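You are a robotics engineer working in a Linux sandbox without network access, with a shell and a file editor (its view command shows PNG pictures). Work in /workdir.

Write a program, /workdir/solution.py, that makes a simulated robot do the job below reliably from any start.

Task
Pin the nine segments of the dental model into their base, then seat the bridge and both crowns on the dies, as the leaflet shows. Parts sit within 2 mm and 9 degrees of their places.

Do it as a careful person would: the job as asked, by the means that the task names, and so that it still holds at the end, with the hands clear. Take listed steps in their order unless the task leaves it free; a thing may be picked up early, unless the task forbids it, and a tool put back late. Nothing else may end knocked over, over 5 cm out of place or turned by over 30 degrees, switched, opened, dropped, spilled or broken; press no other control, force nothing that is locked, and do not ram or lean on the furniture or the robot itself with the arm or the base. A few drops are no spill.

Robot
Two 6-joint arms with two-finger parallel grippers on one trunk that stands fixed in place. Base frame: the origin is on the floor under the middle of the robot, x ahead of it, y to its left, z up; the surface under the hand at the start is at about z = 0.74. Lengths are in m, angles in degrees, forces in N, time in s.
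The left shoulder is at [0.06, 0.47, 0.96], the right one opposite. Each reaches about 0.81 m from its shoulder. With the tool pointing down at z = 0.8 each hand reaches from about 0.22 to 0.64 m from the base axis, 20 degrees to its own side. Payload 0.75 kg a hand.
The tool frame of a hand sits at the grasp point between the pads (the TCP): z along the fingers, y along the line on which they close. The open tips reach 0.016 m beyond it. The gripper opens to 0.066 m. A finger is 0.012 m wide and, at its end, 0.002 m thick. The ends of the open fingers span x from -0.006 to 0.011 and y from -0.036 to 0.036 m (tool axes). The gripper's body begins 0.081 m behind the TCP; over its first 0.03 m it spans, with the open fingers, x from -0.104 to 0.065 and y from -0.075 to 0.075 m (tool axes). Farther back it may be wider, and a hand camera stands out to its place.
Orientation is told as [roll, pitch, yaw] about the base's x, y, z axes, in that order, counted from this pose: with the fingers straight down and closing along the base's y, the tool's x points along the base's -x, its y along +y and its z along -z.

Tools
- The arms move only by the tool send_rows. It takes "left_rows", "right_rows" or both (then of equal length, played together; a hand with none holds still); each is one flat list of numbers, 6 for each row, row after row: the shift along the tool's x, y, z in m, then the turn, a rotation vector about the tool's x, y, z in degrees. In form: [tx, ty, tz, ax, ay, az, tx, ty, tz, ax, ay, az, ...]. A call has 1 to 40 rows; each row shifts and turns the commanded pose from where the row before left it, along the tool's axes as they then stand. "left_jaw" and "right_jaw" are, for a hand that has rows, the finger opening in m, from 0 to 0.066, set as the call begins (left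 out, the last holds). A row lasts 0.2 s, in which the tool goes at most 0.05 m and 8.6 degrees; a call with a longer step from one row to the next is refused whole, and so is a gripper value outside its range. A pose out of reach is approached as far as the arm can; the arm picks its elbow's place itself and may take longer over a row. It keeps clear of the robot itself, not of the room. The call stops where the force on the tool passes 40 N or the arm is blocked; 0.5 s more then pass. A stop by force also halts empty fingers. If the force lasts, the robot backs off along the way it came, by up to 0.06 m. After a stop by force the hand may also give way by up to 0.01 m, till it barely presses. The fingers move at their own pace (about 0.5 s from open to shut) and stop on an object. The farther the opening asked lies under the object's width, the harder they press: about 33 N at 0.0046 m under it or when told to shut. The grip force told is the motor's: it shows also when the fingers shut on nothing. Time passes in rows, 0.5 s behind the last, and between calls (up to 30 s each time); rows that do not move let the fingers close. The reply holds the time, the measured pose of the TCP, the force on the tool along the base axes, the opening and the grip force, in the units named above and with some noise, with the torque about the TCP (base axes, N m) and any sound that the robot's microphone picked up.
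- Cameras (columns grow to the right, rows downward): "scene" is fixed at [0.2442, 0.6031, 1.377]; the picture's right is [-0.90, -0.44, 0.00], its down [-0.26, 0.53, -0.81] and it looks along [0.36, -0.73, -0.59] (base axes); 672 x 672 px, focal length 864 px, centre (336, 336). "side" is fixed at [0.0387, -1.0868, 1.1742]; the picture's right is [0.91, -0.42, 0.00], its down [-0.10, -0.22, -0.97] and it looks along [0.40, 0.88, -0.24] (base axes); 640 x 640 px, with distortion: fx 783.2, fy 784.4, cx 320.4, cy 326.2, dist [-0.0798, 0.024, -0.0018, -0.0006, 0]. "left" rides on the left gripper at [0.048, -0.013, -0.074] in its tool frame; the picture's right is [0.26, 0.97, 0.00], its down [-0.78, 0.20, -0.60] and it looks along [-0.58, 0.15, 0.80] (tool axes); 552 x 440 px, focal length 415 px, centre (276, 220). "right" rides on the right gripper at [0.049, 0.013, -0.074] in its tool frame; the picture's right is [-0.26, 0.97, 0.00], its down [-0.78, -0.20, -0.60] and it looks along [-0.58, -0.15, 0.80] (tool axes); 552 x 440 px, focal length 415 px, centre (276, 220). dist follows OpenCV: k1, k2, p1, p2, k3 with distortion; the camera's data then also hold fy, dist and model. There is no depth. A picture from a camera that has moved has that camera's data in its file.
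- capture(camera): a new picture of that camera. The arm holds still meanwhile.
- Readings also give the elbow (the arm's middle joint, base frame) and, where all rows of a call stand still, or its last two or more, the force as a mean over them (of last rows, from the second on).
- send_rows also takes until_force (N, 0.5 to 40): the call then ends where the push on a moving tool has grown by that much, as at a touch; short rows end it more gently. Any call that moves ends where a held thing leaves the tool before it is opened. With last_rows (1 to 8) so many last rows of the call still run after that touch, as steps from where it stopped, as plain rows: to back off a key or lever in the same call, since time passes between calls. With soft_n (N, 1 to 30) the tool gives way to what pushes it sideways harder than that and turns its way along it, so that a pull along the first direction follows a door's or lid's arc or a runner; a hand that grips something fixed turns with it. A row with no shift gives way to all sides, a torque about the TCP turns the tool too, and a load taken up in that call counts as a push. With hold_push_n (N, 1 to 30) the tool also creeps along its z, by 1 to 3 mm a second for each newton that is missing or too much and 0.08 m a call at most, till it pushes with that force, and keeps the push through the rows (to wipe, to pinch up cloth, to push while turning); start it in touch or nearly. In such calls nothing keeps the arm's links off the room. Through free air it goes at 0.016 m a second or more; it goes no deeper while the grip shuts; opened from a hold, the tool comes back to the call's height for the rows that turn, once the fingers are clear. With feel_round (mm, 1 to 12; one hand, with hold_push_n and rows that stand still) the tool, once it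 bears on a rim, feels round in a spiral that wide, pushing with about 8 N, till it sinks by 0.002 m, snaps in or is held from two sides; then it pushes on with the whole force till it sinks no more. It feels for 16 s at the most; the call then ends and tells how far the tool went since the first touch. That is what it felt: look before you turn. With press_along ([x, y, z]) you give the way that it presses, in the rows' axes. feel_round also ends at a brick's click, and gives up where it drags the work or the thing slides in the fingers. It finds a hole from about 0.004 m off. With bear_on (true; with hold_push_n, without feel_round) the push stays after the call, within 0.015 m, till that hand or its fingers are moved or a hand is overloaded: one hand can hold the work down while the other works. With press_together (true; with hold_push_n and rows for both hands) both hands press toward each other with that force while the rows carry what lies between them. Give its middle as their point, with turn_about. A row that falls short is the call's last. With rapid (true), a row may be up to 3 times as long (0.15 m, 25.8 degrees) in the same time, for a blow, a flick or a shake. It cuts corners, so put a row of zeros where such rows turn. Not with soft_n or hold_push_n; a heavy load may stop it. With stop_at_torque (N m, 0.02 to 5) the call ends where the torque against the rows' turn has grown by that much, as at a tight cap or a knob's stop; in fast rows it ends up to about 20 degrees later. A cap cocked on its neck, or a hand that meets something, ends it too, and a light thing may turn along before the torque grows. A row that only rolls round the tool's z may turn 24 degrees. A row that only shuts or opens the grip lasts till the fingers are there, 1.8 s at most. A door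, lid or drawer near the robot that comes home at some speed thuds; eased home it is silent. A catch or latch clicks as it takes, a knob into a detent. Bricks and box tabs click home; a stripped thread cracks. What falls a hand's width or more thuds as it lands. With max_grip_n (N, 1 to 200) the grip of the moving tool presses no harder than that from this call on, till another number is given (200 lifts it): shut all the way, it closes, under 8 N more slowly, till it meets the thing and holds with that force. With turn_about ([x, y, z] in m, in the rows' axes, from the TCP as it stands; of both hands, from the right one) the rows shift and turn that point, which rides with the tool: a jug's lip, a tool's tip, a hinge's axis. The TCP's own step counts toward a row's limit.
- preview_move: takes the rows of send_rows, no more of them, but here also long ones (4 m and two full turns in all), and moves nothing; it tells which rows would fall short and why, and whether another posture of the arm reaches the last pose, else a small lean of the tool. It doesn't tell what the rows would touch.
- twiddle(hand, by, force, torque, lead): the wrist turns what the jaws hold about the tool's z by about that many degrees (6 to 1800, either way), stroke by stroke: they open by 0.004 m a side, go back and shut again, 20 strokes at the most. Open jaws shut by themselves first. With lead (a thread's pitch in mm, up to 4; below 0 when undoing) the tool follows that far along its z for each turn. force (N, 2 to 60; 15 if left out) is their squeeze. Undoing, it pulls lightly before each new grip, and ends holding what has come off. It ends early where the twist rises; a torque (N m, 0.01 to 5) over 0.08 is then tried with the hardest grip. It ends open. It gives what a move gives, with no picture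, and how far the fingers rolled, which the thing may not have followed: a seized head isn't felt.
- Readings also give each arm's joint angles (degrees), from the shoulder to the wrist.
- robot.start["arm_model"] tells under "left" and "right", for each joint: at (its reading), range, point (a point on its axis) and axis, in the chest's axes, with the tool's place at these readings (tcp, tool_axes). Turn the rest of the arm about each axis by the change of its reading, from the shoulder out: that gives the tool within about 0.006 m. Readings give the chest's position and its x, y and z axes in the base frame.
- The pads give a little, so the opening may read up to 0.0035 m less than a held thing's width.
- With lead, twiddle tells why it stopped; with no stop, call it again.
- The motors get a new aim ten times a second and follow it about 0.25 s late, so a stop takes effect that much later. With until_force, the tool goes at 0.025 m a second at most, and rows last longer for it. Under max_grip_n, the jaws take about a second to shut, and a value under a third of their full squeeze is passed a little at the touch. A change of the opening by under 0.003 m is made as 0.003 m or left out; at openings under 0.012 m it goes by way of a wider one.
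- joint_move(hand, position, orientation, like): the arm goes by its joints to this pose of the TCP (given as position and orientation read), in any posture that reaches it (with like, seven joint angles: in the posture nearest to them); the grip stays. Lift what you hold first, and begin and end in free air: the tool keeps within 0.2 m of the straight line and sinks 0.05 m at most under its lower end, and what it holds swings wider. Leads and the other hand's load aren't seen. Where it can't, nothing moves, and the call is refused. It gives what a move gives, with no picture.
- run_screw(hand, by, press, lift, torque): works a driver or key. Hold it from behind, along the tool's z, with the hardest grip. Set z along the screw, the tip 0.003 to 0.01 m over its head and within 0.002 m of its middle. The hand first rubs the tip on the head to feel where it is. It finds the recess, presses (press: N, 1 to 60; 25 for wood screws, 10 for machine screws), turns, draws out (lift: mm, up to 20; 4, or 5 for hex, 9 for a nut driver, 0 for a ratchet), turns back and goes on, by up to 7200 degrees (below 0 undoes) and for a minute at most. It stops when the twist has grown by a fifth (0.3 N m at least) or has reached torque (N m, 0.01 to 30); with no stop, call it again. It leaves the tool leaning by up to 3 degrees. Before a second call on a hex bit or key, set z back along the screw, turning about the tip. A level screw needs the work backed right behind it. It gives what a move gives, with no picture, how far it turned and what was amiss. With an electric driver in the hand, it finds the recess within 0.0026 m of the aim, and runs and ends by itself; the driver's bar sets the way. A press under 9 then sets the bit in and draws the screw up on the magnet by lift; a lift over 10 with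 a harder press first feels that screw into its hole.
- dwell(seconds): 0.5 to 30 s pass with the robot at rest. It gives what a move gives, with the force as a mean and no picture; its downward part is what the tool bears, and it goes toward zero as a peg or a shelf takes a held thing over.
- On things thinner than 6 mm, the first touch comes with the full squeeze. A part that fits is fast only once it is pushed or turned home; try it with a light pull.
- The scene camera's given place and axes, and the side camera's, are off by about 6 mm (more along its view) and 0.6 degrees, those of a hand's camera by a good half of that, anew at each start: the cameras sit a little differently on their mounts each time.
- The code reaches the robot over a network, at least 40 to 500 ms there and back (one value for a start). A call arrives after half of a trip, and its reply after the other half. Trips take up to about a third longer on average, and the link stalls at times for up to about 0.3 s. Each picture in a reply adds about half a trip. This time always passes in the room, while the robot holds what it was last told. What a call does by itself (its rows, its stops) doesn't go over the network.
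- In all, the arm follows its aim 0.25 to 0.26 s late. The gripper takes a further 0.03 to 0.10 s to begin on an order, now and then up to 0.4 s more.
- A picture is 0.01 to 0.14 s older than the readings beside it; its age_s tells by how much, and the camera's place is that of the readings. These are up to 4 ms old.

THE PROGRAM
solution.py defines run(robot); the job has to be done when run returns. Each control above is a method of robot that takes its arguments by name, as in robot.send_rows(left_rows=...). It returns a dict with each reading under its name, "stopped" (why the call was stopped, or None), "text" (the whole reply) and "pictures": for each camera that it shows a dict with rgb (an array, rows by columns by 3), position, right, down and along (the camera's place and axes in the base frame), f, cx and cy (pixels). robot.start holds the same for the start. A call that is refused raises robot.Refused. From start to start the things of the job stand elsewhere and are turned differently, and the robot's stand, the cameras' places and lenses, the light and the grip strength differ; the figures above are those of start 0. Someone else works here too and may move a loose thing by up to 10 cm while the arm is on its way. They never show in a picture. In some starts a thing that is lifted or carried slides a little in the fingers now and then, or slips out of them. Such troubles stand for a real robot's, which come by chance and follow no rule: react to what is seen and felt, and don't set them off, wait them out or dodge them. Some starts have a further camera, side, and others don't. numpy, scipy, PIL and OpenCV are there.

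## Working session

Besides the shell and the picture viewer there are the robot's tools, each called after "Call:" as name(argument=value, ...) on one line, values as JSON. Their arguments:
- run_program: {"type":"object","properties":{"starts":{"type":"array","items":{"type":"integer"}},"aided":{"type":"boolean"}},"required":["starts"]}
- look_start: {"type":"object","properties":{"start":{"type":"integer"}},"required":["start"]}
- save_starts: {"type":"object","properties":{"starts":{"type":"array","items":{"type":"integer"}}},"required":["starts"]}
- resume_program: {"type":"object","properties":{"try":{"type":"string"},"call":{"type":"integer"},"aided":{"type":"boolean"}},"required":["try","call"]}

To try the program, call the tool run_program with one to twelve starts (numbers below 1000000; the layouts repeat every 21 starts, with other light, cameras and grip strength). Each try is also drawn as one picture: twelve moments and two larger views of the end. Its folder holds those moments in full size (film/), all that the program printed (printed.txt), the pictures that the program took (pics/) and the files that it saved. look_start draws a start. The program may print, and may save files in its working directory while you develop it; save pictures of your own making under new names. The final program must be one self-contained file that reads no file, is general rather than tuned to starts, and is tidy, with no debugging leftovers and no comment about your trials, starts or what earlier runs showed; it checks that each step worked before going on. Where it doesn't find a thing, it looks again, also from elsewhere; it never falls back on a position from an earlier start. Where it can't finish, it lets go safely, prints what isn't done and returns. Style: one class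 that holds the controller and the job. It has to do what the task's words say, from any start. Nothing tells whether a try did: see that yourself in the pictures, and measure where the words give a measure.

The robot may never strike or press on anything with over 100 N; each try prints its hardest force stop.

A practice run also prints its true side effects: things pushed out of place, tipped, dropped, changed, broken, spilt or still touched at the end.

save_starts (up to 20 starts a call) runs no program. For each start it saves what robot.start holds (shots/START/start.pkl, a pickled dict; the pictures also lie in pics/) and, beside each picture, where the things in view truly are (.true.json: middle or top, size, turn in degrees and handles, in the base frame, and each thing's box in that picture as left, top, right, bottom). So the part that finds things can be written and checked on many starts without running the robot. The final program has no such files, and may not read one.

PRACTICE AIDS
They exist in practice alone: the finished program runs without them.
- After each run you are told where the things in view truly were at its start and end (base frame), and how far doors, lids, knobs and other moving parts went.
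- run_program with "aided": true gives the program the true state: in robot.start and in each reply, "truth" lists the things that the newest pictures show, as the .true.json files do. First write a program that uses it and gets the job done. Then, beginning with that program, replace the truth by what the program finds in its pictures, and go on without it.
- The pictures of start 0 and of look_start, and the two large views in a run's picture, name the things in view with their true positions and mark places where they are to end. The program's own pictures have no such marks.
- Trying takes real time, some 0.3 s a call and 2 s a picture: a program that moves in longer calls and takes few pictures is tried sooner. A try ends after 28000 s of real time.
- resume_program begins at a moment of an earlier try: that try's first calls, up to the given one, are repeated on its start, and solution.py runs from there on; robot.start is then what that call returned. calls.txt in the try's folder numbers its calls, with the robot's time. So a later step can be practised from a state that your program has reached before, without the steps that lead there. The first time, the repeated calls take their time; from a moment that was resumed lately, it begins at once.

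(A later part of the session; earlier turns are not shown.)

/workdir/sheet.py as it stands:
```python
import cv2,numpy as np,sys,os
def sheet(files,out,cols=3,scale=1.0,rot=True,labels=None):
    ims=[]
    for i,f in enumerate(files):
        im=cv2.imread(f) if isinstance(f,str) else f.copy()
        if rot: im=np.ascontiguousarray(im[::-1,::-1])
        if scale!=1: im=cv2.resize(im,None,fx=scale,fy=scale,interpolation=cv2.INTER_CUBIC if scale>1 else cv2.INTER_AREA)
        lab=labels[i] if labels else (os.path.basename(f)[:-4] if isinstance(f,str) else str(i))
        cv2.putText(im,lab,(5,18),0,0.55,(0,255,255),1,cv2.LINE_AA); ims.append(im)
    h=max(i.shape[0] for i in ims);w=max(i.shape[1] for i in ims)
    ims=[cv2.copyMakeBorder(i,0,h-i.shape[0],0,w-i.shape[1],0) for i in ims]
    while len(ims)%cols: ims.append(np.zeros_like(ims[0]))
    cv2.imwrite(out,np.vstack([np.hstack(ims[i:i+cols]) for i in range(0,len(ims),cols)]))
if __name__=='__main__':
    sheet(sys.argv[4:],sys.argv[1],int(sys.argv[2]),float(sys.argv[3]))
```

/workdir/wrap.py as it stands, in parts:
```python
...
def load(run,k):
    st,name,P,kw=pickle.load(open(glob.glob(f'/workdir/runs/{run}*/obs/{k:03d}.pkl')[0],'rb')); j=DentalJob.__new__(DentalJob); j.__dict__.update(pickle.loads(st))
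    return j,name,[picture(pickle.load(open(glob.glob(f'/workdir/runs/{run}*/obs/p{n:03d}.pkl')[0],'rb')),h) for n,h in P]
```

```bash
cd /workdir && sed -n 800,1190p job.py
```

```text
        tool = forward(hand, joints)[0]
        position = (tool[:3, 3] / 1e3).round(4).tolist()
        orientation = Rotation.from_matrix(tool[:3, :3] @ DOWN).as_euler('xyz', degrees=True).round(1).tolist()
        try:
            self.note(self.robot.joint_move(hand=hand, position=position, orientation=orientation,
                                            like=np.insert(np.degrees(joints), 2, 0).tolist()))
            self.command[hand] = tool_from(position, orientation)
        except self.robot.Refused:
            self.send(hand, self.rows_to(hand, tool, 10.))
        if self.reply['stopped']:
            raise Trouble(f'the {hand} arm was stopped: {self.reply["stopped"]}')

    def move(self, hand, tool, learn=False):
        """A short straight move by the joints, which ends more exactly than rows do. Where the shoulder has to turn
        back, the joints first take up their slack, so that all set off together."""
        start, goal = self.joints[hand], self.joints_for(hand, tool)
        ways = np.clip((goal - start) / DECISIVE * 8, -1, 1)
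        if ways[1] * self.leaning[hand][1] < -.5:
            self.command_joints(hand, self.lead(hand, start, ways * [.5, .75, .2, 0, 0, 0]))
        self.command_joints(hand, self.lead(hand, goal, ways))
        self.leaning[hand] = ways
        if learn:
            self.learn_trail(hand, start, ways)

    def turn_joints(self, hand, turns):
        """Turns some joints a little. The others get a command amid their friction, where its scatter is not felt."""
        self.leaning[hand] = np.where(turns, np.sign(turns), -.2 * self.leaning[hand])
        self.command_joints(hand, self.lead(hand, self.joints[hand] + turns, self.leaning[hand]))

    def rates(self, hand, point):
        """How a point of the hand moves and turns with each joint."""
        return adjoint(at(*-point)) @ forward(hand, self.joints[hand] + self.offsets[hand])[1]

    def way_up(self, hand, tool, pivot, rise):
        """The tool's twist for a rise of the pivot, with just so much of a turn about it that no joint rests on
        the way: a resting joint sticks, and would keep its error."""
        turns = np.radians(.4) * np.array(list(product(range(-6, 7), repeat=3)))
        ways = np.c_[np.tile(rise, (len(turns), 1)), turns] @ adjoint(at(*pivot)).T
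        least = np.abs(ways @ np.linalg.inv(forward(hand, self.joints_for(hand, tool))[1]).T / DECISIVE).min(1)
        best = np.argmax(least.clip(max=1.3) - 10 * np.linalg.norm(turns, axis=1))
        print('   way', least[best].round(2), np.degrees(turns[best]))
        return adjoint(inverse(tool)) @ ways[best]

    def stroke(self, hand, tool, way):
        """Goes up the way and down it to a pose. Like strokes trail alike, so each teaches the next."""
        self.move(hand, tool @ step(way), learn=np.linalg.norm(gap(self.world(hand), tool)[:3]) < 5)
        self.move(hand, tool, learn=True)
        return np.linalg.norm(put(self.world(hand), NIB) - put(tool, NIB))

    def lift(self, hand, height):
        start = self.world(hand)
        self.move(hand, raised(start, 12))
        self.move(hand, raised(start, height))

    def send(self, hand, rows, opening=None, **options):
        if opening is not None:
            options[hand + '_jaw'] = opening / 1e3
        for first in range(0, len(rows), 40):
            self.note(self.robot.send_rows(**{hand + '_rows': np.ravel(rows[first:first + 40]).tolist()}, **options))
            if self.reply['stopped']:
                raise Trouble(f'the {hand} arm was stopped: {self.reply["stopped"]}')

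    def set_jaws(self, hand, opening, rows=3, **options):
        self.send(hand, np.zeros((rows, 6)), opening, **options)

    def rows_to(self, hand, command, pace):
        """Rows that bring the commanded pose to a new one, the wrist in a straight line."""
        first, last = (place @ at(0, 0, -WRIST) for place in (self.command[hand], command))
        twist, distance = gap(first, last), np.linalg.norm(gap(self.command[hand], command)[:3])
        count, rows = int(max(distance / pace, np.degrees(np.linalg.norm(twist[3:])) / 7)) + 1, []
        for i in range(count):
            row = gap(self.command[hand], first @ step(twist * (i + 1) / count) @ at(0, 0, WRIST))
            shift, turn = row[:3].round(1), np.degrees(row[3:]).round(2)
            self.command[hand] = self.command[hand] @ step(np.r_[shift, np.radians(turn)])
            rows.append(np.r_[shift / 1e3, turn])
        return rows + [np.zeros(6)]

    def glide(self, hand, *tools, opening=None):
        """Goes through the poses in rows."""
        rows, start = [], self.joints[hand]
        for tool in tools:
            goal = self.joints_for(hand, tool)
            ways = np.sign(goal - start)
            rows += self.rows_to(hand, forward(hand, self.lead(hand, goal, ways))[0], 35.)
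            start, self.leaning[hand] = goal, ways
        self.send(hand, rows, opening)

    def apart(self, hand, tools, other_tool):
        """The least room between the hands, truly and by their readings, which the robot's own guard goes by."""
        def read(side, tool):
            return forward(side, self.joints_for(side, tool))[0]
        room = np.inf
        for mine, other in ((tools, other_tool), ([read(hand, tool) for tool in tools], read(OTHER[hand], other_tool))):
            body = [piece for tool in mine for piece in whole_hand(tool, 30)]
            room = min(room, clearance(body, cloud(whole_hand(other, 66), 6)))
        return room

    def travel(self, hand, tool, opening=None):
        """Goes to a pose over the top of everything on the bench; the other hand makes way if need be."""
        def high(place):
            return raised(place, max(0., CRUISE + self.hanging(hand) - put(place, NIB)[2]))
        start, other = self.world(hand), OTHER[hand]
        stops = [high(place) for place in (start, tool) if high(place)[2, 3] > place[2, 3] + 8]
        between = [high(start) @ step(gap(high(start), high(tool)) * share) for share in (.25, .5, .75, 1)]
        if clearance([piece for place in between + [tool] for piece in whole_hand(place, 66)],
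                     cloud(whole_hand(self.world(other), 66), 6)) < 18:
            self.glide(other, raised(self.world(other), 25), self.lookout(other))
        self.glide(hand, *stops, tool, opening=opening)

    def hanging(self, hand):
        """How far a held part reaches below the fingers."""
        held = [(self.world(name), SHAPES[name]) for name in PARTS if self.parent.get(name) == hand]
        return put(self.world(hand), NIB)[2] - cloud(held)[:, 2].min() - 6 if held else 0.

    # -------------------------------------------------------------------------------------------- planning

    def looking_at(self, hand, target, azimuth, tilt, distance, low=8.):
        """The tool pose that shows the target a little beyond the middle of the picture, clear of the fingers."""
        ahead = put(self.local[hand + ' camera'], distance * np.array([0, -np.sin(np.radians(low)), np.cos(np.radians(low))]))
        tools = [pose(rotation, target - rotation @ ahead) for rotation in (aimed(azimuth, lean) for lean in range(tilt, 46, 3))]
        return next((tool for tool in tools if reach_left(hand, tool) > 25), tools[-1])

    def strain(self, hand, tools):
        """A cost that rises toward the ends of the arm's reach and the wrist's straight posture."""
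        cost = 0.
        for tool in tools:
            joints = solve_arm(hand, tool) if reach_left(hand, tool) > 3 else None
            if joints is None or joints[2] - self.offsets[hand][2] < np.radians(18):
                return np.inf
            cost = max(cost, 60 / reach_left(hand, tool) + max(0., 25 - np.degrees(joints[4])) / 4)
        return cost

    def plan_grip(self, name):
        """The best way to hold a part for both taking and setting it."""
        part, hand = PARTS[name], PARTS[name].hand
        source, seat = self.world(name), self.world('base') @ part.seat
        options = []
        for azimuth, tilt in product(range(0, 360, 5), range(25, 61, 5)):
            rotation = aimed(azimuth, tilt)
            for hold in part.holds:
                grip = pose(rotation, hold - rotation @ NIB)
                if min(reach_left(hand, place @ grip) for place in (source, seat)) < 3:
                    break
                cost = self.strain(hand, [raised(place @ grip, z) for place in (source, seat) for z in (0, 55)])
                options.append((cost + abs(tilt - 32) / 12 + max(tilt - 45, 0) ** 2 / 25 + np.hypot(*hold[:2]) / 10, grip))
        points = cloud(self.things(without=[name]), 2)
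        best = SimpleNamespace(cost=np.inf)
        for cost, grip in sorted(options, key=lambda option: option[0]):
            if cost >= best.cost:
                break
            middle, width, skew = pinch(part.shape.points, grip)
            cost += (max(skew, pinch(part.shape.points, raised(grip, -.7))[2]) / 8) ** 2
            if cost >= best.cost or width < 2:
                continue
            grip = grip @ at(0, middle, 0)
            wide, release = width + 15, release_height(seat @ grip, width, points)
            cost += max(release - 1, 0) * 6 / part.depth
            if (cost < best.cost and overlap(fingers(source @ grip, wide), points, .5) < 0
                    and all(overlap([(place @ grip, PALM)], points, 6) < 0 for place in (source, seat))):
                best = SimpleNamespace(cost=cost, grip=grip, width=width, wide=wide, release=release, skew=skew)
        if best.cost == np.inf:
            raise Trouble(f'there is no way to hold the {name}')
        return best

    def plan_watch(self, name, tool):
        """A pose for the free hand from which it sees the part go into its seat."""
        part, hand = PARTS[name], OTHER[PARTS[name].hand]
        seat = self.world('base') @ part.seat
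        target = put(seat, (0, 0, 8))
        points = cloud(self.things(), 6)
        first_sight = unit(put(tool @ self.local[part.hand + ' camera'], (0, 0, 0)) - target)
        marks = put(raised(seat, part.depth / 2), part.shape.points[part.shape.points[:, 2] >= 0][::25])
        screens = self.things() + whole_hand(raised(tool, part.depth / 2), 8) + [(raised(seat, part.depth / 2), part.shape)]
        options = []
        for azimuth, tilt, distance in product(range(5, 96, 15), (5, 18, 30), (190, 230, 280, 340)):
            watch = self.looking_at(hand, target, -SIDE[hand] * azimuth, tilt, distance)
            eye = put(watch @ self.local[hand + ' camera'], (0, 0, 0))
            options.append((distance / 100 + self.strain(hand, [watch]) / 4 + 4 * (unit(eye - target) @ first_sight) ** 2, watch, eye))
        best = np.inf, None
        for cost, watch, eye in sorted(options, key=lambda option: option[0]):
            if cost >= best[0]:
                break
            if (overlap(whole_hand(watch, 66), points, 18) < 0
                    and self.apart(part.hand, [tool, raised(tool, 45)], watch) > 28):
                cost += 4 * np.mean(cast(screens, eye, unit(marks - eye))[0][:, 0] != len(screens) - 1)
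                best = min(best, (cost, watch), key=lambda option: option[0])
        if best[1] is None:
            raise Trouble(f'there is no place from which to watch the {name}')
        return best[1]

    # --------------------------------------------------------------------------------------------- the work

    def lookout(self, hand, number=0):
        """Poses high over a hand's side of the bench."""
        x, y, azimuth = ((500, 210, -5), (520, 90, 25), (450, 300, -20), (600, 200, 15))[number]
        return self.looking_at(hand, np.array([x, y * SIDE[hand], BENCH]), -SIDE[hand] * azimuth, -5, 420, low=3)

    def find(self, name, hand=None, first=0):
        """Looks for a support from one lookout after another."""
        hand = hand or SUPPORTS[name].hand
        for number in np.roll(range(4), -first):
            self.travel(hand, self.lookout(hand, number), 66)
            if self.spot(name, self.capture(hand)):
                return
        raise Trouble(f'the {name} is not to be seen')

    def prepare(self):
        """Calibrates the hand cameras on the fingers and the arms on the base, and finds all things."""
        for hand in SIDE:
            self.command_joints(hand, self.lead(hand, self.joints_for(hand, self.lookout(hand)), np.zeros(6)))
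            self.set_jaws(hand, 30)
            if not self.observe(hand, self.capture(hand)):
                raise Trouble(f'the {hand} camera does not show the fingers')
        self.find('base', first=1)
        for hand in ('right', 'left'):
            for azimuth, tilt, distance in ((35, 5, 260), (70, 25, 170), (20, 22, 170)):
                self.travel(hand, self.looking_at(hand, self.world('base')[:3, 3], -SIDE[hand] * azimuth, tilt, distance), 66)
                self.observe('base', self.capture(hand))
            for name, support in SUPPORTS.items():
                if name != 'base' and support.hand == hand:
                    self.find(name)

    def look_at_part(self, name, hand):
        """Measures a standing part, and its support, with a hand's camera."""
        picture, support = self.capture(hand), self.parent[name]
        if not self.observe(support, picture, least=.4) or self.shown([name], [picture]) < (.15 if PARTS[name].dies else .4):
            raise Trouble(f'the {name} is not where it was')

    def take(self, name):
        """Picks a part from its support."""
        part, hand = PARTS[name], PARTS[name].hand
        plan = self.plan_grip(name)
        self.loosen(self.parent[name], spread((1.5, 1.5, 0), (0, 0, 1)))
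        azimuth = np.degrees(np.arctan2(*(self.world(name) @ plan.grip)[1::-1, 2]))
        self.travel(hand, self.looking_at(hand, put(self.world(name), 10 * UP), azimuth, 12, 190), 60)
        self.look_at_part(name, hand)
        plan = self.plan_grip(name)
        self.glide(hand, *(raised(self.world(name) @ plan.grip, z) for z in (40, 16)), opening=plan.wide)
        self.look_at_part(name, hand)
        way = self.way_up(hand, self.world(name) @ plan.grip, put(self.world(name) @ plan.grip, NIB), 7 * UP)
        self.stroke(hand, raised(self.world(name) @ plan.grip, 4), way)
        self.look_at_part(name, hand)
        creep = np.zeros(3)
        for _ in range(4):
            for _ in range(5):
                if self.stroke(hand, at(*-creep) @ self.world(name) @ plan.grip, way) < .75:
                    break
            self.look_at_part(name, hand)
            tool = self.world(name) @ plan.grip
            miss = put(self.world(hand), NIB) - put(tool, NIB)
            print('   grip miss', miss)
            if np.linalg.norm(miss) < 1.5 and abs(miss[2]) < .8 and abs(miss @ tool[:3, 1]) < .9:
                break
            creep += .5 * miss
        self.set_jaws(hand, 0, rows=6, max_grip_n=25)
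        print('   width', self.opening(hand), plan.width, plan.release)
        self.hand_over(name, hand)
        self.loosen(name, spread(.6, .3))
        self.slacken(name, 3)
        self.lift(hand, 30)
        if not self.follow(name, [self.capture(hand)]):
            raise Trouble(f'the {name} is not in the hand')

    def seat_of(self, name):
        """Where a part is to end; crowns follow their dies, which have some play."""
        shifts = [put(self.world(die), stump(die)) - put(self.seat_of(die), stump(die)) for die in PARTS[name].dies]
        return at(*np.mean(shifts or [np.zeros(3)], 0)) @ self.world('base') @ PARTS[name].seat

    def look_at_seat(self, name, degrees):
        """Measures a part and the base with both cameras. Returns the part's twist from its seat."""
        pictures = [self.capture(hand) for hand in (PARTS[name].hand, OTHER[PARTS[name].hand])]
        self.slacken(name, degrees)
        for picture in pictures[::-1]:
            self.observe('base', picture)
        if not self.follow(name, pictures):
            raise Trouble(f'the {name} is not to be seen at its seat')
        twist = gap(self.seat_of(name), self.world(name))
        print('   at seat', twist[:3], np.degrees(twist[3:]))
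        return twist

    def away(self, name):
        """The direction in which a part's seat is free."""
        return self.seat_of(name)[:3, 0] * PARTS[name].free_side

    def tool_over_seat(self, name, height, aside=0.):
        """The tool pose that holds a part over its seat, so far away from the segment before it."""
        return at(*(height * UP + aside * self.away(name))) @ self.seat_of(name) @ inverse(self.local[name])

    def feet_errors(self, name):
        """How far a held part's pins or mouths are from the middles of what takes them."""
        return put(self.world(name), PARTS[name].feet) - put(raised(self.seat_of(name), PARTS[name].depth), PARTS[name].feet)

    def slant(self, name):
        """Where a held part goes for each mm that it sinks by the shoulder alone, and that joint's turn for it."""
        rate = self.rates(PARTS[name].hand, put(self.world(name), PARTS[name].feet[0]))[:3, 1]
        return rate / -rate[2], -1 / rate[2]

    def aim(self, name, nudge):
        """Strokes down to just over the seat till the part would go in by the shoulder alone; tells whether it would."""
        part, hand = PARTS[name], PARTS[name].hand
        mouth = put(self.seat_of(name), part.feet.mean(0) + part.depth * UP)
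        way = self.way_up(hand, self.tool_over_seat(name, part.depth), mouth, STROKE * (UP + DRIFT * self.away(name)))
        margin, looked = 4., False
        for count in range(24):
            slant = self.slant(name)[0]
            tool = at(*(nudge - slant * (HOVER + .5))) @ self.tool_over_seat(name, part.depth - .5 + margin, .15 + .6 * margin)
            error = self.stroke(hand, tool, way)
            if not margin and (not looked or error > 2):
                self.look_at_seat(name, 2)
                self.note(self.robot.dwell(seconds=.5))
                looked = True
            errors = self.feet_errors(name)
            height = errors[0, 2]
            misses = np.linalg.norm((errors + slant * (height + .5) - nudge - .15 * self.away(name))[:, :2], axis=1)
            print('   aim', margin, (errors + slant * (height + .5) - nudge).ravel()[:2], misses, 'height %.1f' % height)
            if not margin and height < 3 and misses[0] < .4 + .01 * count and misses.max() < .6 + .01 * count:
                return True
            margin = min(error, 4) * (error > 1.5)
        return False

    def enter(self, name):
        """Lowers an aimed part by the shoulder alone, a path that is known exactly; tells whether it went in."""
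        for _ in range(3):
            height = self.feet_errors(name)[0, 2]
            self.turn_joints(PARTS[name].hand, np.eye(6)[1] * self.slant(name)[1] * (height + 2.5))
            now = self.feet_errors(name)[0, 2]
            print('   enter', self.feet_errors(name).ravel())
            if now < -1.3 or height - now < .3 and now < .2:
                break
        self.look_at_seat(name, 2)
        return self.feet_errors(name)[0, 2] < -1

    def sink(self, name):
        """Lowers an entered part as far as the fingers have room; tells whether it is deep enough to be let go."""
        part, hand = PARTS[name], PARTS[name].hand
        room = release_height(self.tool_over_seat(name, 0), self.opening(hand) + PAD_GIVE, cloud(self.things(), 2))
        lowest = np.clip(room, .3 * part.depth, .5 * part.depth)
        print('   room', room)
        for _ in range(3):
            twist = gap(self.seat_of(name), self.world(name))
            if twist[2] < lowest + 1:
                break
            held = put(self.world(hand), NIB)
            shift = put(self.tool_over_seat(name, lowest), NIB) - held
            rates = self.rates(hand, held)[:3, 1:3]
            self.turn_joints(hand, np.r_[0, np.linalg.lstsq(rates, shift, rcond=None)[0], 0, 0, 0])
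            if twist[2] - self.look_at_seat(name, 2)[2] < .4:
                break
        twist = gap(self.seat_of(name), self.world(name))
        return twist[2] < .68 * part.depth and np.degrees(np.linalg.norm(twist[3:])) < 10

    def set_down(self, name):
        part, hand = PARTS[name], PARTS[name].hand
        self.travel(OTHER[hand], self.plan_watch(name, self.tool_over_seat(name, 0)), 66)
        self.travel(hand, self.tool_over_seat(name, part.depth + 22, 5))
        for attempt in range(8):
            self.look_at_seat(name, 3)
            nudge = .4 * (attempt > 1) * np.array([np.cos(2.4 * attempt), np.sin(2.4 * attempt), 0])
            if self.aim(name, nudge) and self.enter(name) and self.sink(name):
                break
            height = gap(self.seat_of(name), self.world(name))[2]
            if height < part.depth - 2:
                self.move(hand, raised(self.world(hand), part.depth + 2 - height))
            self.move(hand, at(*(18 * UP + 4 * self.away(name))) @ self.world(hand))
        else:
            raise Trouble(f'the {name} does not go in')
        print('   free', gap(self.seat_of(name), self.world(name))[2])
        self.set_jaws(hand, loosened(self.opening(hand) + PAD_GIVE))
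        self.assume(name, 'base', part.seat, spread((.5, .5, 2), 2))
        self.lift(hand, 30)
        self.set_jaws(hand, 40)
        twist = self.look_at_seat(name, 1)
        print('   SEATED', name, twist[:3], np.degrees(twist[3:]))
        self.assume(name, 'base', part.seat, spread(.2, .7))
        self.done.append(name)

    def run(self):
        self.prepare()
        for name in PARTS:
            self.take(name)
            self.set_down(name)


def run(robot):
    DentalJob(robot).run()
```

```bash
cd /workdir && cat wrap.py lg.sh v.py cr.py; cp job.py tmp/job_030.py
```

```text
"""dev wrapper: logs, dumps of every observe, checkpoints"""
import traceback,shutil
from dv import *
class Proxy:
    def __init__(s,robot): s.r=robot; s.n=0; s.start=robot.start; s.Refused=robot.Refused; s.log=[]; s.seen={a:(np.array(b['centre'])*1e3,b['yaw']) for a,b in truth(robot.start.get('truth') or []).items()}; s.now=None
    def __getattr__(s,k):
        def call(**kw):
            s.n+=1; r=getattr(s.r,k)(**kw); s.log.append((s.n,k,kw,{a:b for a,b in r.items() if a not in('pictures',)}))
            odd={a:b for a,b in r.items() if b and not(a in('text','t','pictures','truth') or a.startswith(('left','right','chest')))}
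            for a,b in truth(r.get('truth') or []).items():
                c=np.array(b['centre'])*1e3; o=s.seen.get(a); s.seen[a]=c,b['yaw']
                if o is not None and a!=s.now and (np.linalg.norm(c-o[0])>3.5 or abs((b['yaw']-o[1]+180)%360-180)>5): print('  ## moved',s.n,a,o,'->',c,b['yaw'],b.get('tilt'))
            if odd: print('  !!',s.n,k,str(odd)[:200])
            return r
        return call
def state(j): return pickle.dumps({k:({a:b for a,b in v.items() if a not in('pictures','arm_model','truth')} if k=='reply' else v) for k,v in j.__dict__.items() if k!='robot'})
class Dev(DentalJob):
    quiet=False
    def capture(s,hand):
        p=super().capture(hand); p.n=s.robot.n; p.all_marks=[]; os.makedirs('obs',exist_ok=True)
        pickle.dump(dict(rgb=p.image.astype(np.uint8),f=p.focal,cx=p.centre[0]+.5,cy=p.centre[1]+.5),open('obs/p%03d.pkl'%p.n,'wb')); return p
    def shown(s,names,P):
        tot=0
        for p in P:
            o=s.outline(p,names); tot+=o.weights.sum()
            if len(o.points) and getattr(s,'inside',0): p.all_marks.append((o,*find_edges(p,o.pixels,o.normals,o.tints,2))); np.save('obs/c%03d.npy'%p.n,np.median(o.pixels,0))
        r=super().shown(names,P); s.share=r,tot
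        if not getattr(s,'inside',0): print('   shown',names[0].split()[0],'%.2f/%d'%s.share)
        return r
    def move(s,hand,tool,learn=False):
        super().move(hand,tool,learn); e=put(s.world(hand),NIB)-put(tool,NIB); print('    m%d'%s.robot.n,hand[0],e.round(1),'%.1f'%np.degrees(np.linalg.norm(gap(tool,s.world(hand))[3:])))
    def observe(s,name,*P,**kw):
        os.makedirs('obs',exist_ok=True); s.k=getattr(s,'k',0)+1; st=state(s); t=time.process_time()
        cam=P[0].camera; A=inverse(s.world(cam))@s.world(name); s.inside=1; r=super().observe(name,*P,**kw); s.inside=0; e=gap(A,inverse(s.world(cam))@s.world(name))
        pickle.dump((st,name,[(p.n,p.hand) for p in P],kw),open('obs/%03d.pkl'%s.k,'wb'))
        for p in P:
            p.all_marks=p.all_marks[-2:]; cv2.imwrite('obs/d%03d.jpg'%p.n,draw(p),[1,85])
        print('  o%d c%s %s %s%.2f/%d'%(s.k,'+'.join(str(p.n)+p.hand[0] for p in P),name.split()[0],'' if r else 'FAIL ',*s.share),e[:3].round(1),np.degrees(e[3:]).round(1),'%.1fs'%(time.process_time()-t),file=s.out,flush=True)
        return r
    def checkpoint(s,tag):
        open('ck_%s.pkl'%tag,'wb').write(state(s)); print('==',tag,'call',s.robot.n,'t',s.reply['t'])
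    def take(s,name,*a,**kw):
        s.checkpoint(name.split()[0]); s.robot.now=name; return super().take(name,*a,**kw)
    @property
    def out(s): return sys.stdout
def go(robot,cls=Dev,resume=None,main=None):
    R=Proxy(robot); shutil.copy('/workdir/job.py','job_used.py')
    if resume:
        j=cls.__new__(cls); j.__dict__.update(pickle.load(open(resume[0],'rb'))); j.robot=R; R.n=resume[1]
    else: j=cls(R)
    real=sys.stdout; sys.stdout=open('full.txt','w',1)
    try: (main or cls.run)(j)
    except Exception: traceback.print_exc(file=sys.stdout)
    sys.stdout=real; pickle.dump(R.log,open('calls.pkl','wb')); open('ck_end.pkl','wb').write(state(j))
    print(open('full.txt').readlines()[-1][-120:])
def load(run,k):
    st,name,P,kw=pickle.load(open(glob.glob(f'/workdir/runs/{run}*/obs/{k:03d}.pkl')[0],'rb')); j=DentalJob.__new__(DentalJob); j.__dict__.update(pickle.loads(st))
    return j,name,[picture(pickle.load(open(glob.glob(f'/workdir/runs/{run}*/obs/p{n:03d}.pkl')[0],'rb')),h) for n,h in P]
#!/bin/bash
# lg.sh run part [part2]: compact log of a part
awk -v p="== $2" 'index($0,"== ")==1{on=index($0,p)==1} on' runs/$1*/full.txt | grep -v "^  File\|^    [a-z~^]\+[ .(_~^]" | sed -E 's/ +/ /g; s/ [0-9.]+s$//; s/\[ /[/g; s/ \]/]/g' | awk '/^ m[0-9]/{printf "%s;",$0;m=1;next} {if(m)print "";m=0;print}'
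"""v.py run scale half n1 n2 ... : crops of observed pictures round their marks (r prefix = raw)"""
import sys,glob,pickle,cv2,numpy as np
from sheet import sheet
run,sc,half=sys.argv[1],float(sys.argv[2]),int(sys.argv[3]); d=glob.glob(f'/workdir/runs/{run}*')[0]; ims=[]; cols=4
A=[a for a in sys.argv[4:] if not a.startswith('c')]; cols=int(([a[1:] for a in sys.argv[4:] if a.startswith('c')] or [4])[0])
for a in A:
    n=int(a.lstrip('r')); raw=cv2.resize(pickle.load(open(f'{d}/obs/p{n:03d}.pkl','rb'))['rgb'][...,::-1],None,fx=2,fy=2,interpolation=cv2.INTER_CUBIC); im=cv2.imread(f'{d}/obs/d{n:03d}.jpg')
    if im is None: im=raw
    try: c=np.load(f'{d}/obs/c{n:03d}.npy')*2
    except Exception: c=np.array([552,290])
    x,y=np.clip(c.astype(int),2*half,[1104-2*half,880-2*half]); ims.append((raw if a[0]=='r' else im)[y-2*half:y+2*half,x-2*half:x+2*half])
sheet(ims,'/workdir/tmp/a.png',cols,sc/2,labels=A)
"""cr.py run scale half  name:pic ... : crops round a thing (raw, turned upright)"""
from dv import *
from wrap import load
from sheet import sheet
def byPic(run):
    R={}
    for f in sorted(glob.glob(f'/workdir/runs/{run}*/obs/[0-9]*.pkl')):
        k=int(os.path.basename(f)[:3]); st,name,P,kw=pickle.load(open(f,'rb'))
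        for n,h in P: R[n]=k
    return R
def after(run,n,R={}):
    if run not in R: R[run]=byPic(run)
    j,name,P=load(run,R[run][n]); p=[p for p,(m,h) in zip(P,pickle.load(open(glob.glob(f'/workdir/runs/{run}*/obs/{R[run][n]:03d}.pkl')[0],'rb'))[2]) if m==n][0]
    j.observe(name,*P,least=.2); return j,p
def full(k): return [n for n in SHAPES if n.startswith(k)][0]
def crop(j,p,name,half,sc,marks=False,z=4):
    c=project(p,put(inverse(j.world(p.camera))@j.world(name),(0,0,z))); x,y=np.clip(c.astype(int),half,p.size-half)
    im=cv2.resize(p.image[y-half:y+half,x-half:x+half,::-1].astype(np.uint8),None,fx=sc,fy=sc,interpolation=cv2.INTER_CUBIC)
    if marks:
        sh=SHAPES[name]; V=inverse(j.world(p.camera))@j.world(name); P=put(V,sh.points); f=[(P*(n@V[:3,:3].T)).sum(1)<0 for n in (sh.normals,sh.next_normals)]
        for u,v in project(p,P[f[0]!=f[1]]): cv2.circle(im,(int((u-x+half+.5)*sc),int((v-y+half+.5)*sc)),1,(0,255,0),-1)
    return im
if __name__=='__main__':
    run,sc,half=sys.argv[1],int(sys.argv[2]),int(sys.argv[3]); ims=[]
    for a in sys.argv[4:]:
        k,n=a.rstrip('+').split(':'); j,p=after(run,int(n)); ims.append(crop(j,p,full(k),half,sc,a.endswith('+'),17 if 'die' in full(k) else 4))
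    sheet(ims,'/workdir/tmp/a.png',max(1,1300//(2*half*sc)),1,labels=sys.argv[4:])
```

```bash
cd /workdir && ./lg.sh 030_start6 red; echo; ./lg.sh 030_start3 gold; echo; ./lg.sh 030_start4 white; echo; ./lg.sh 030_start10 gold; echo; ./lg.sh 030_start15 purple; head -20 runs/030_start12/full.txt; grep -h "## moved" runs/030_start*/full.txt | head -30
```

```text
== red call 546 t 531.4
 o193 c548l left 0.75/357 [2. -1.9 -2.4] [0.1 0.3 -0.1]
 shown red 0.82/83
 o194 c550l left 0.76/221 [-2. 0.7 1.] [-0. 0.2 -0.1]
 shown red 0.97/118
 way 1.3 [1.2 0. -1.2]
 m551 l [2.7 0. 0.3] 0.3; m552 l [2.4 -0.1 0.6] 0.7;
 o195 c553l left 0.72/227 [-0.2 -0.2 0.1] [-0. 0. -0.]
 shown red 0.92/123
 m555 l [-0.3 0.2 -0.9] 0.3; m557 l [-0.1 0.3 -0.2] 0.2;
 o196 c558l left 0.63/221 [0. 0. -0.2] [0. 0. 0.]
 shown red 0.78/122
 grip miss [-1.04 -0.02 0.14]
 m560 l [-0.3 -0.2 -0.6] 0.4; m562 l [-0.5 0.1 -0.8] 0.1; m564 l [0.2 0.4 -0.4] 0.3; m566 l [0.1 -0.2 -0.2] 0.1;
 o197 c567l left 0.62/222 [-0.3 0.3 0.] [0. 0. 0.1]
 shown red 0.75/121
 grip miss [0.06 -0.05 -0.46]
 !! 568 send_rows {'heard': 'crash'}
 width 0.0 6.540575986069285 0.0
 m570 l [-0.3 -0.4 -0.4] 0.4; m571 l [0.4 -0.2 0.1] 0.2;
 o198 c572l red FAIL 0.01/138 [0. 0. 0.] [0. 0. 0.]
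 o199 c572l red FAIL 0.03/129 [0. 0. 0.] [0. 0. 0.]
 o200 c572l red FAIL 0.19/108 [0. 0. 0.] [0. 0. 0.]
Traceback (most recent call last):
job.Trouble: the red die is not in the hand

== gold call 609 t 736.4
 o235 c611r tile 0.94/157 [-0.4 0. -0.4] [0. -0.2 -0.]
 shown gold 0.74/36
 o236 c613r tile 0.81/154 [-0.4 -0.1 -0.8] [0.1 0.2 -0.]
 shown gold 0.72/69
 way 1.36 [-1.2 -0.8 -0.4]
 m615 r [-0.2 -1.6 -2.5] 0.7; m617 r [0.1 -1.1 -1.] 0.4;
 o237 c618r tile 0.59/151 [-0.1 0.1 0.] [-0. -0.1 0.1]
 shown gold 0.35/71
 m620 r [-0.1 -0.1 -0.9] 0.6; m622 r [0. -0. -0.] 0.3;
 o238 c623r tile FAIL 0.39/150 [0. 0. 0.] [0. 0. 0.]
Traceback (most recent call last):
job.Trouble: the gold crown is not where it was

== white call 836 t 767.9
 o323 c838r tile 0.84/245 [0.6 -1. -1.2] [-0.2 -0.1 0.1]
 shown white 1.00/36
 o324 c840r tile 0.58/194 [-1.4 -0.7 -1.4] [0.2 0.3 0.]
 shown white 0.11/58
Traceback (most recent call last):
job.Trouble: the white crown is not where it was

== gold call 771 t 749.8
 o296 c773r tile 0.79/181 [-0.2 -0.4 -0.2] [-0.1 -0.2 0.1]
 shown gold 0.80/37
 o297 c775r tile 0.79/153 [-1. -0.1 -1.3] [0. 0.4 -0.2]
 shown gold 0.70/68
 way 1.54 [-1.6 -0.8 -0.4]
 m776 r [0.2 -1.3 -2.1] 0.8; m777 r [0.6 -1.8 -1.3] 0.4;
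 o298 c778r tile 0.74/147 [0.2 -0.2 0.] [0. 0.1 0.1]
 shown gold 0.63/68
 m780 r [0.7 -0.2 -0.5] 0.3; m782 r [0.2 0.6 0.7] 0.0; m784 r [0.1 -0.2 -0.2] 0.2; m786 r [-0.4 1. 0.5] 0.2; m788 r [-0.2 -0.6 -0.1] 0.1; m790 r [0.3 -0.1 0.5] 0.1;
 o299 c791r tile 0.61/145 [-0.3 0.3 -0.4] [0. 0.1 -0.1]
 shown gold 0.33/69
 grip miss [-0.35 -1.74 0.23]
 m793 r [-0.3 0.1 -0.3] 0.3; m795 r [-0. 0.8 0.8] 0.4; m797 r [-0.5 -0.4 -0.4] 0.5; m799 r [0.9 0.3 0.8] 0.3; m801 r [-0.1 0.4 0.7] 0.4; m803 r [-0.3 1.2 0.7] 0.2; m805 r [-0. -0.1 -0.5] 0.2; m807 r [0. 0.2 0.5] 0.1;
 o300 c808r tile 0.60/147 [0.3 2.7 0.1] [0. -0.1 -1.]
 shown gold 0.35/70
 grip miss [-3.21 -0.21 0.11]
 m810 r [0.6 -0.2 0.3] 0.2; m812 r [0.9 0.4 0.7] 0.2; m814 r [0.4 0.7 0.] 0.2; m816 r [0.1 0.6 0.8] 0.2; m818 r [0.2 -0.2 -0.5] 0.3; m820 r [0.4 0.4 0.7] 0.3; m822 r [0.5 0.3 0.4] 0.3; m824 r [0.3 0.5 0.5] 0.2;
 o301 c825r tile 0.63/145 [0.1 2.6 -0.2] [-0.1 0. -1.3]
 shown gold 0.37/70
 grip miss [-2.05 -0.35 0.31]
 m827 r [-0.3 0.3 -0.1] 0.3; m829 r [0.2 0.5 0.9] 0.3; m831 r [0.3 -0.3 -0.6] 0.4; m833 r [0.5 0.1 0.8] 0.3; m835 r [0. 0.2 0.2] 0.3; m837 r [-0.4 -0.1 0.8] 0.3; m839 r [-0. -0.4 -0.8] 0.2; m841 r [0.7 0.2 0.7] 0.2; m843 r [-0.5 -0.5 -0.6] 0.4; m845 r [0.2 0.1 0.7] 0.2;
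 o302 c846r tile FAIL 0.11/145 [0. 0. 0.] [0. 0. 0.]
Traceback (most recent call last):
job.Trouble: the gold crown is not where it was

== purple call 161 t 160.2
 o57 c164r right 0.87/181 [-1.4 -2.5 -0.6] [-0.2 0.1 -0.]
 shown purple 0.95/44
 o58 c166r right 0.98/94 [0.1 -0. -1.] [-0. -0.1 0.3]
 shown purple 0.00/0
Traceback (most recent call last):
job.Trouble: the purple die is not where it was
  o1 c3l left FAIL 0.28/265 [0. 0. 0.] [0. 0. 0.] 0.1s
Traceback (most recent call last):
  File "/workdir/wrap.py", line 52, in go
    try: (main or cls.run)(j)
         ~~~~~~~~~~~~~~~~~^^^
  File "/workdir/job.py", line 1177, in run
    self.prepare()
    ~~~~~~~~~~~~^^
  File "/workdir/job.py", line 1012, in prepare
    raise Trouble(f'the {hand} camera does not show the fingers')
job.Trouble: the left camera does not show the fingers
```

```bash
cd /workdir && python3 - <<'E'
import cv2,pickle,numpy as np
from sheet import sheet
L=[('030_start6',567),('030_start6',572),('030_start3',623),('030_start4',840),('030_start10',791),('030_start10',825),('030_start15',166),('030_start12',3)]
ims=[cv2.imread(f'runs/{r}/obs/d{n:03d}.jpg') for r,n in L]
sheet(ims,'tmp/a.png',3,.55,labels=[f'{r[4:]} {n}' for r,n in L])
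E
```

```text
(no output)
```

View /workdir/tmp/a.png

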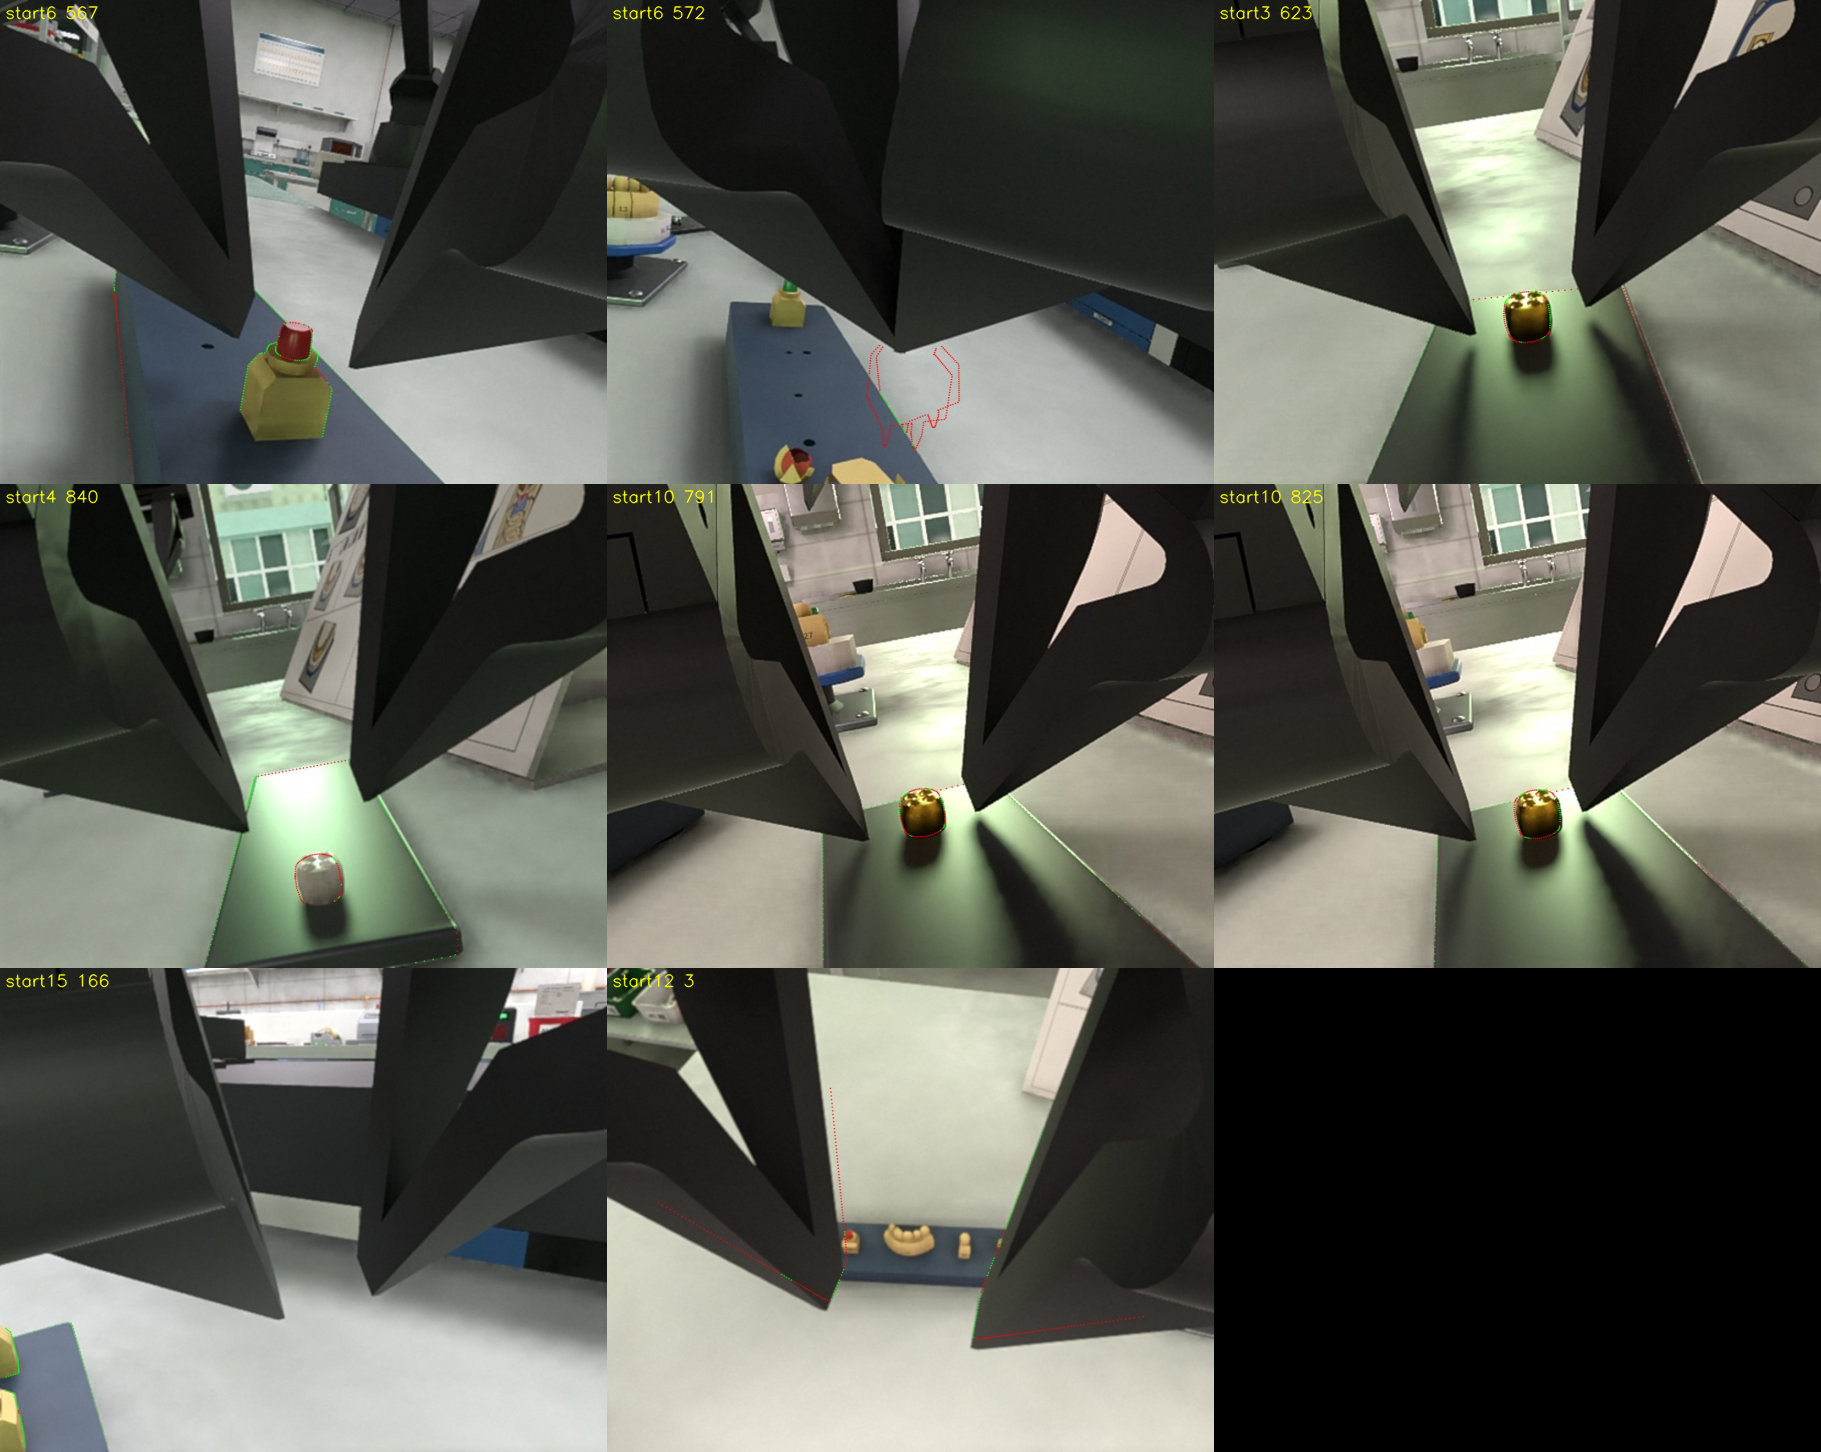

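```bash
cd /workdir && python3 - <<'E'
import pickle,numpy as np
L=pickle.load(open('runs/030_start6/calls.pkl','rb'))
for n,k,kw,r in L:
    if 564<=n<=569 and k!='capture': print(n,k,str(kw)[:100],{a:b for a,b in r.items() if a.startswith('left') and 'joint' not in a and 'elbow' not in a},r.get('t'))
print([r['text'] for n,k,kw,r in L if n==568][0][:1200])
# grasp forces at all grips
import glob
for f in sorted(glob.glob('runs/030*/calls.pkl')):
    L=pickle.load(open(f,'rb')); o=[]
    for n,k,kw,r in L:
        if 'max_grip_n' in kw:
            h='left' if 'left_rows' in kw else 'right'; o.append('%.0f/%.1f'%(r[h+'_grasp_force'],r[h+'_grip_width']*1e3))
    print(f[5:16],*o)
L=pickle.load(open('runs/030_start15/calls.pkl','rb'))
for n,k,kw,r in L:
    if 162<=n<=166 and k!='capture': print(n,k,len(kw.get('right_rows',[]))//6,r['text'][:900])
E
cat runs/030_start6/printed.txt | tail -5; ls runs/030_start6
```

```text
564 joint_move {'hand': 'left', 'position': [0.3947, 0.2008, 0.812], 'orientation': [-2.6, -41.6, -114.3], 'like':  {'left_position': [0.3871, 0.2064, 0.7962], 'left_orientation': [-5.7, -41.7, -111.9], 'left_wrist_force': [-0.4, 0.5, -3.1], 'left_moment': [-0.05, -0.08, 0.06], 'left_grip_width': 0.0221, 'left_grasp_force': 0.1} 549.4
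565 joint_move {'hand': 'left', 'position': [0.3908, 0.2055, 0.8013], 'orientation': [-4.7, -42.0, -112.3], 'like': {'left_position': [0.3877, 0.2059, 0.797], 'left_orientation': [-5.5, -41.8, -112.0], 'left_wrist_force': [0.6, -1.2, 0.7], 'left_moment': [0.03, 0.08, -0.01], 'left_grip_width': 0.0221, 'left_grasp_force': 0.0} 550.3
566 joint_move {'hand': 'left', 'position': [0.3885, 0.2063, 0.7925], 'orientation': [-4.4, -43.2, -111.4], 'like': {'left_position': [0.3864, 0.2058, 0.7894], 'left_orientation': [-5.2, -42.9, -111.4], 'left_wrist_force': [1.2, -0.5, 1.8], 'left_moment': [-0.05, 0.07, 0.01], 'left_grip_width': 0.0221, 'left_grasp_force': 0.1} 551.1
568 send_rows {'left_rows': [0.0, 0.0, 0.0, 0.0, 0.0, 0.0, 0.0, 0.0, 0.0, 0.0, 0.0, 0.0, 0.0, 0.0, 0.0, 0.0, 0.0,  {'left_position': [0.3881, 0.2089, 0.7889], 'left_orientation': [-5.2, -43.1, -110.5], 'left_wrist_force': [0.6, 1.1, 1.3], 'left_mean force': [1.47, -0.35, 1.35], 'left_moment': [-0.01, 0.06, 0.0], 'left_grip_width': 0.0, 'left_grasp_force': 18.3} 553.6
569 joint_move {'hand': 'left', 'position': [0.3939, 0.2061, 0.8012], 'orientation': [-2.6, -43.2, -112.1], 'like': {'left_position': [0.3877, 0.2088, 0.789], 'left_orientation': [-5.3, -43.1, -110.4], 'left_wrist_force': [0.5, 0.2, -2.4], 'left_moment': [-0.04, -0.06, 0.07], 'left_grip_width': 0.0, 'left_grasp_force': 18.0} 554.5
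t: 553.6
left_position: [0.3881, 0.2089, 0.7889]
left_orientation: [-5.2, -43.1, -110.5]
left_wrist_force: [0.6, 1.1, 1.3]
left_mean force: [1.47, -0.35, 1.35]
left_moment: [-0.01, 0.06, 0.0]
left_grip_width: 0.0
left_grasp_force: 18.3
left_joint angles: [19.7, 36.5, 0.0, 104.1, 51.5, 60.1, -128.0]
left_elbow: [0.2728, 0.394, 1.166]
right_position: [0.5422, -0.0017, 0.8631]
right_orientation: [-0.6, -40.2, 20.2]
right_wrist_force: [2.3, 1.8, -1.4]
right_mean force: [2.22, 2.38, -1.37]
right_moment: [-0.02, 0.0, 0.01]
right_grip_width: 0.04
right_grasp_force: 0.1
right_joint angles: [49.7, 51.0, 0.0, 55.8, -29.7, 41.1, 46.7]
right_elbow: [0.2348, -0.2639, 1.1031]
left joints allow a turn about the tool's z of: [40.0, -300.0]
chest position: [0.0001, -0.0001, 0.96]
chest axes: [[1.0, 0.0, 0.0], [0.0, 1.0, 0.0], [0.0, 0.0, 1.0]]
heard: crash
030_start10 27/5.2 27/4.8 27/2.4 27/7.4 27/12.4 28/5.2 27/5.0 27/5.0 27/8.0 27/9.0
030_start12
030_start13 24/5.2 23/4.8 24/2.2 24/7.0 24/12.6 24/5.2 24/8.5 24/5.2 24/8.1 24/9.2 24/8.9 24/8.9
030_start15 32/5.3 33/4.8
030_start3/ 31/5.1 25/4.8 31/2.4 25/7.5 21/12.6 26/5.4 23/8.5 28/5.4 23/8.2 21/9.2
030_start4/ 22/5.1 22/4.9 22/2.6 22/7.5 22/12.6 22/4.9 22/5.4 22/5.4 22/8.2 22/9.4 21/9.2
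030_start6/ 23/25.2 23/4.9 23/2.6 23/7.3 23/12.5 23/5.2 18/0.0
030_start8/ 28/5.2 24/4.8 25/2.6 24/7.0 24/12.6 26/5.2 28/5.2 25/5.2 22/8.1 23/8.9 24/8.9 24/8.9
162 send_rows 0 t: 165.5
left_position: [0.3497, 0.1522, 1.0379]
left_orientation: [-1.2, 6.5, 6.9]
left_wrist_force: [4.9, -5.1, 1.9]
left_moment: [-0.04, -0.09, -0.08]
left_grip_width: 0.0398
left_grasp_force: 0.1
left_joint angles: [44.9, 16.0, 0.0, 73.1, 5.9, 93.9, 52.1]
left_elbow: [0.1589, 0.3709, 1.232]
right_position: [0.5241, -0.1374, 0.8756]
right_orientation: [-1.9, -31.4, 93.6]
right_wrist_force: [-1.3, 0.5, 0.4]
right_moment: [0.04, 0.01, -0.05]
right_grip_width: 0.0659
right_grasp_force: 0.1
right_joint angles: [26.2, 39.6, 0.0, 71.4, 33.2, 58.6, -82.0]
right_elbow: [0.273, -0.3649, 1.1529]
left joints allow a turn about the tool's z of: [220.0, -120.0]
chest position: [0.0001, 0.0001, 0.96]
chest axes: [[1.0, 0.0, 0.0], [0.0, 1.0, 0.0], [0.0, 0.0, 1.0]]
163 send_rows 27 t: 169.9
left_position: [0.3491, 0.1524, 1.038]
left_orientation: [-1.2, 6.5, 6.9]
left_wrist_force: [3.3, -3.5, 0.6]
left_moment: [0.01, -0.07, -0.06]
left_grip_width: 0.0398
left_grasp_force: 0.1
left_joint angles: [45.0, 16.0, 0.0, 73.2, 5.9, 94.0, 52.1]
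left_elbow: [0.1589, 0.3709, 1.232]
right_position: [0.3824, -0.1089, 0.8593]
right_orientation: [-8.9, -12.7, -142.5]
right_wrist_force: [-5.8, -5.0, 0.6]
right_moment: [0.05, -0.03, -0.08]
right_grip_width: 0.0601
right_grasp_force: 0.0
right_joint angles: [44.0, 40.2, 0.0, 69.1, 10.4, 82.4, -174.9]
right_elbow: [0.2321, -0.3038, 1.151]
right hand out of reach, approached as far as the arm can: row 19 (row 19: joint 6 at its end (1 is at the shoulder); short by 0.002 m and 7.0 degrees)
right joints allow a turn about the tool's z of: [350.0, 0.0]
chest position: [0.0001, 0.0001, 0.96]
chest axes: [[1.0, 0.0, 0.0], [0.0, 1.0, 0.0], [
165 send_rows 6 t: 173.2
left_position: [0.3487, 0.1525, 1.0382]
left_orientation: [-1.2, 6.6, 6.9]
left_wrist_force: [4.2, -2.9, 0.3]
left_moment: [0.0, -0.05, -0.09]
left_grip_width: 0.0398
left_grasp_force: 0.0
left_joint angles: [45.0, 15.9, 0.0, 73.2, 5.9, 94.0, 52.1]
left_elbow: [0.1589, 0.3709, 1.232]
right_position: [0.3257, -0.1297, 0.8185]
right_orientation: [-10.7, -29.9, -139.0]
right_wrist_force: [1.1, 0.3, 2.8]
right_moment: [-0.12, 0.06, 0.08]
right_grip_width: 0.019
right_grasp_force: 0.0
right_joint angles: [46.0, 45.9, 0.0, 71.3, 13.1, 91.7, -175.2]
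right_elbow: [0.238, -0.2849, 1.1259]
right joints allow a turn about the tool's z of: [350.0, 0.0]
chest position: [0.0001, 0.0001, 0.96]
chest axes: [[1.0, 0.0, 0.0], [0.0, 1.0, 0.0], [0.0, 0.0, 1.0]]
job.Trouble: the red die is not in the hand

calls.pkl
calls.txt
ck_bare.pkl
ck_blue.pkl
ck_canine.pkl
ck_end.pkl
ck_front.pkl
ck_premolar.pkl
ck_purple.pkl
ck_red.pkl
film
film.png
full.txt
job_used.py
obs
pics
printed.txt
solution.py
```

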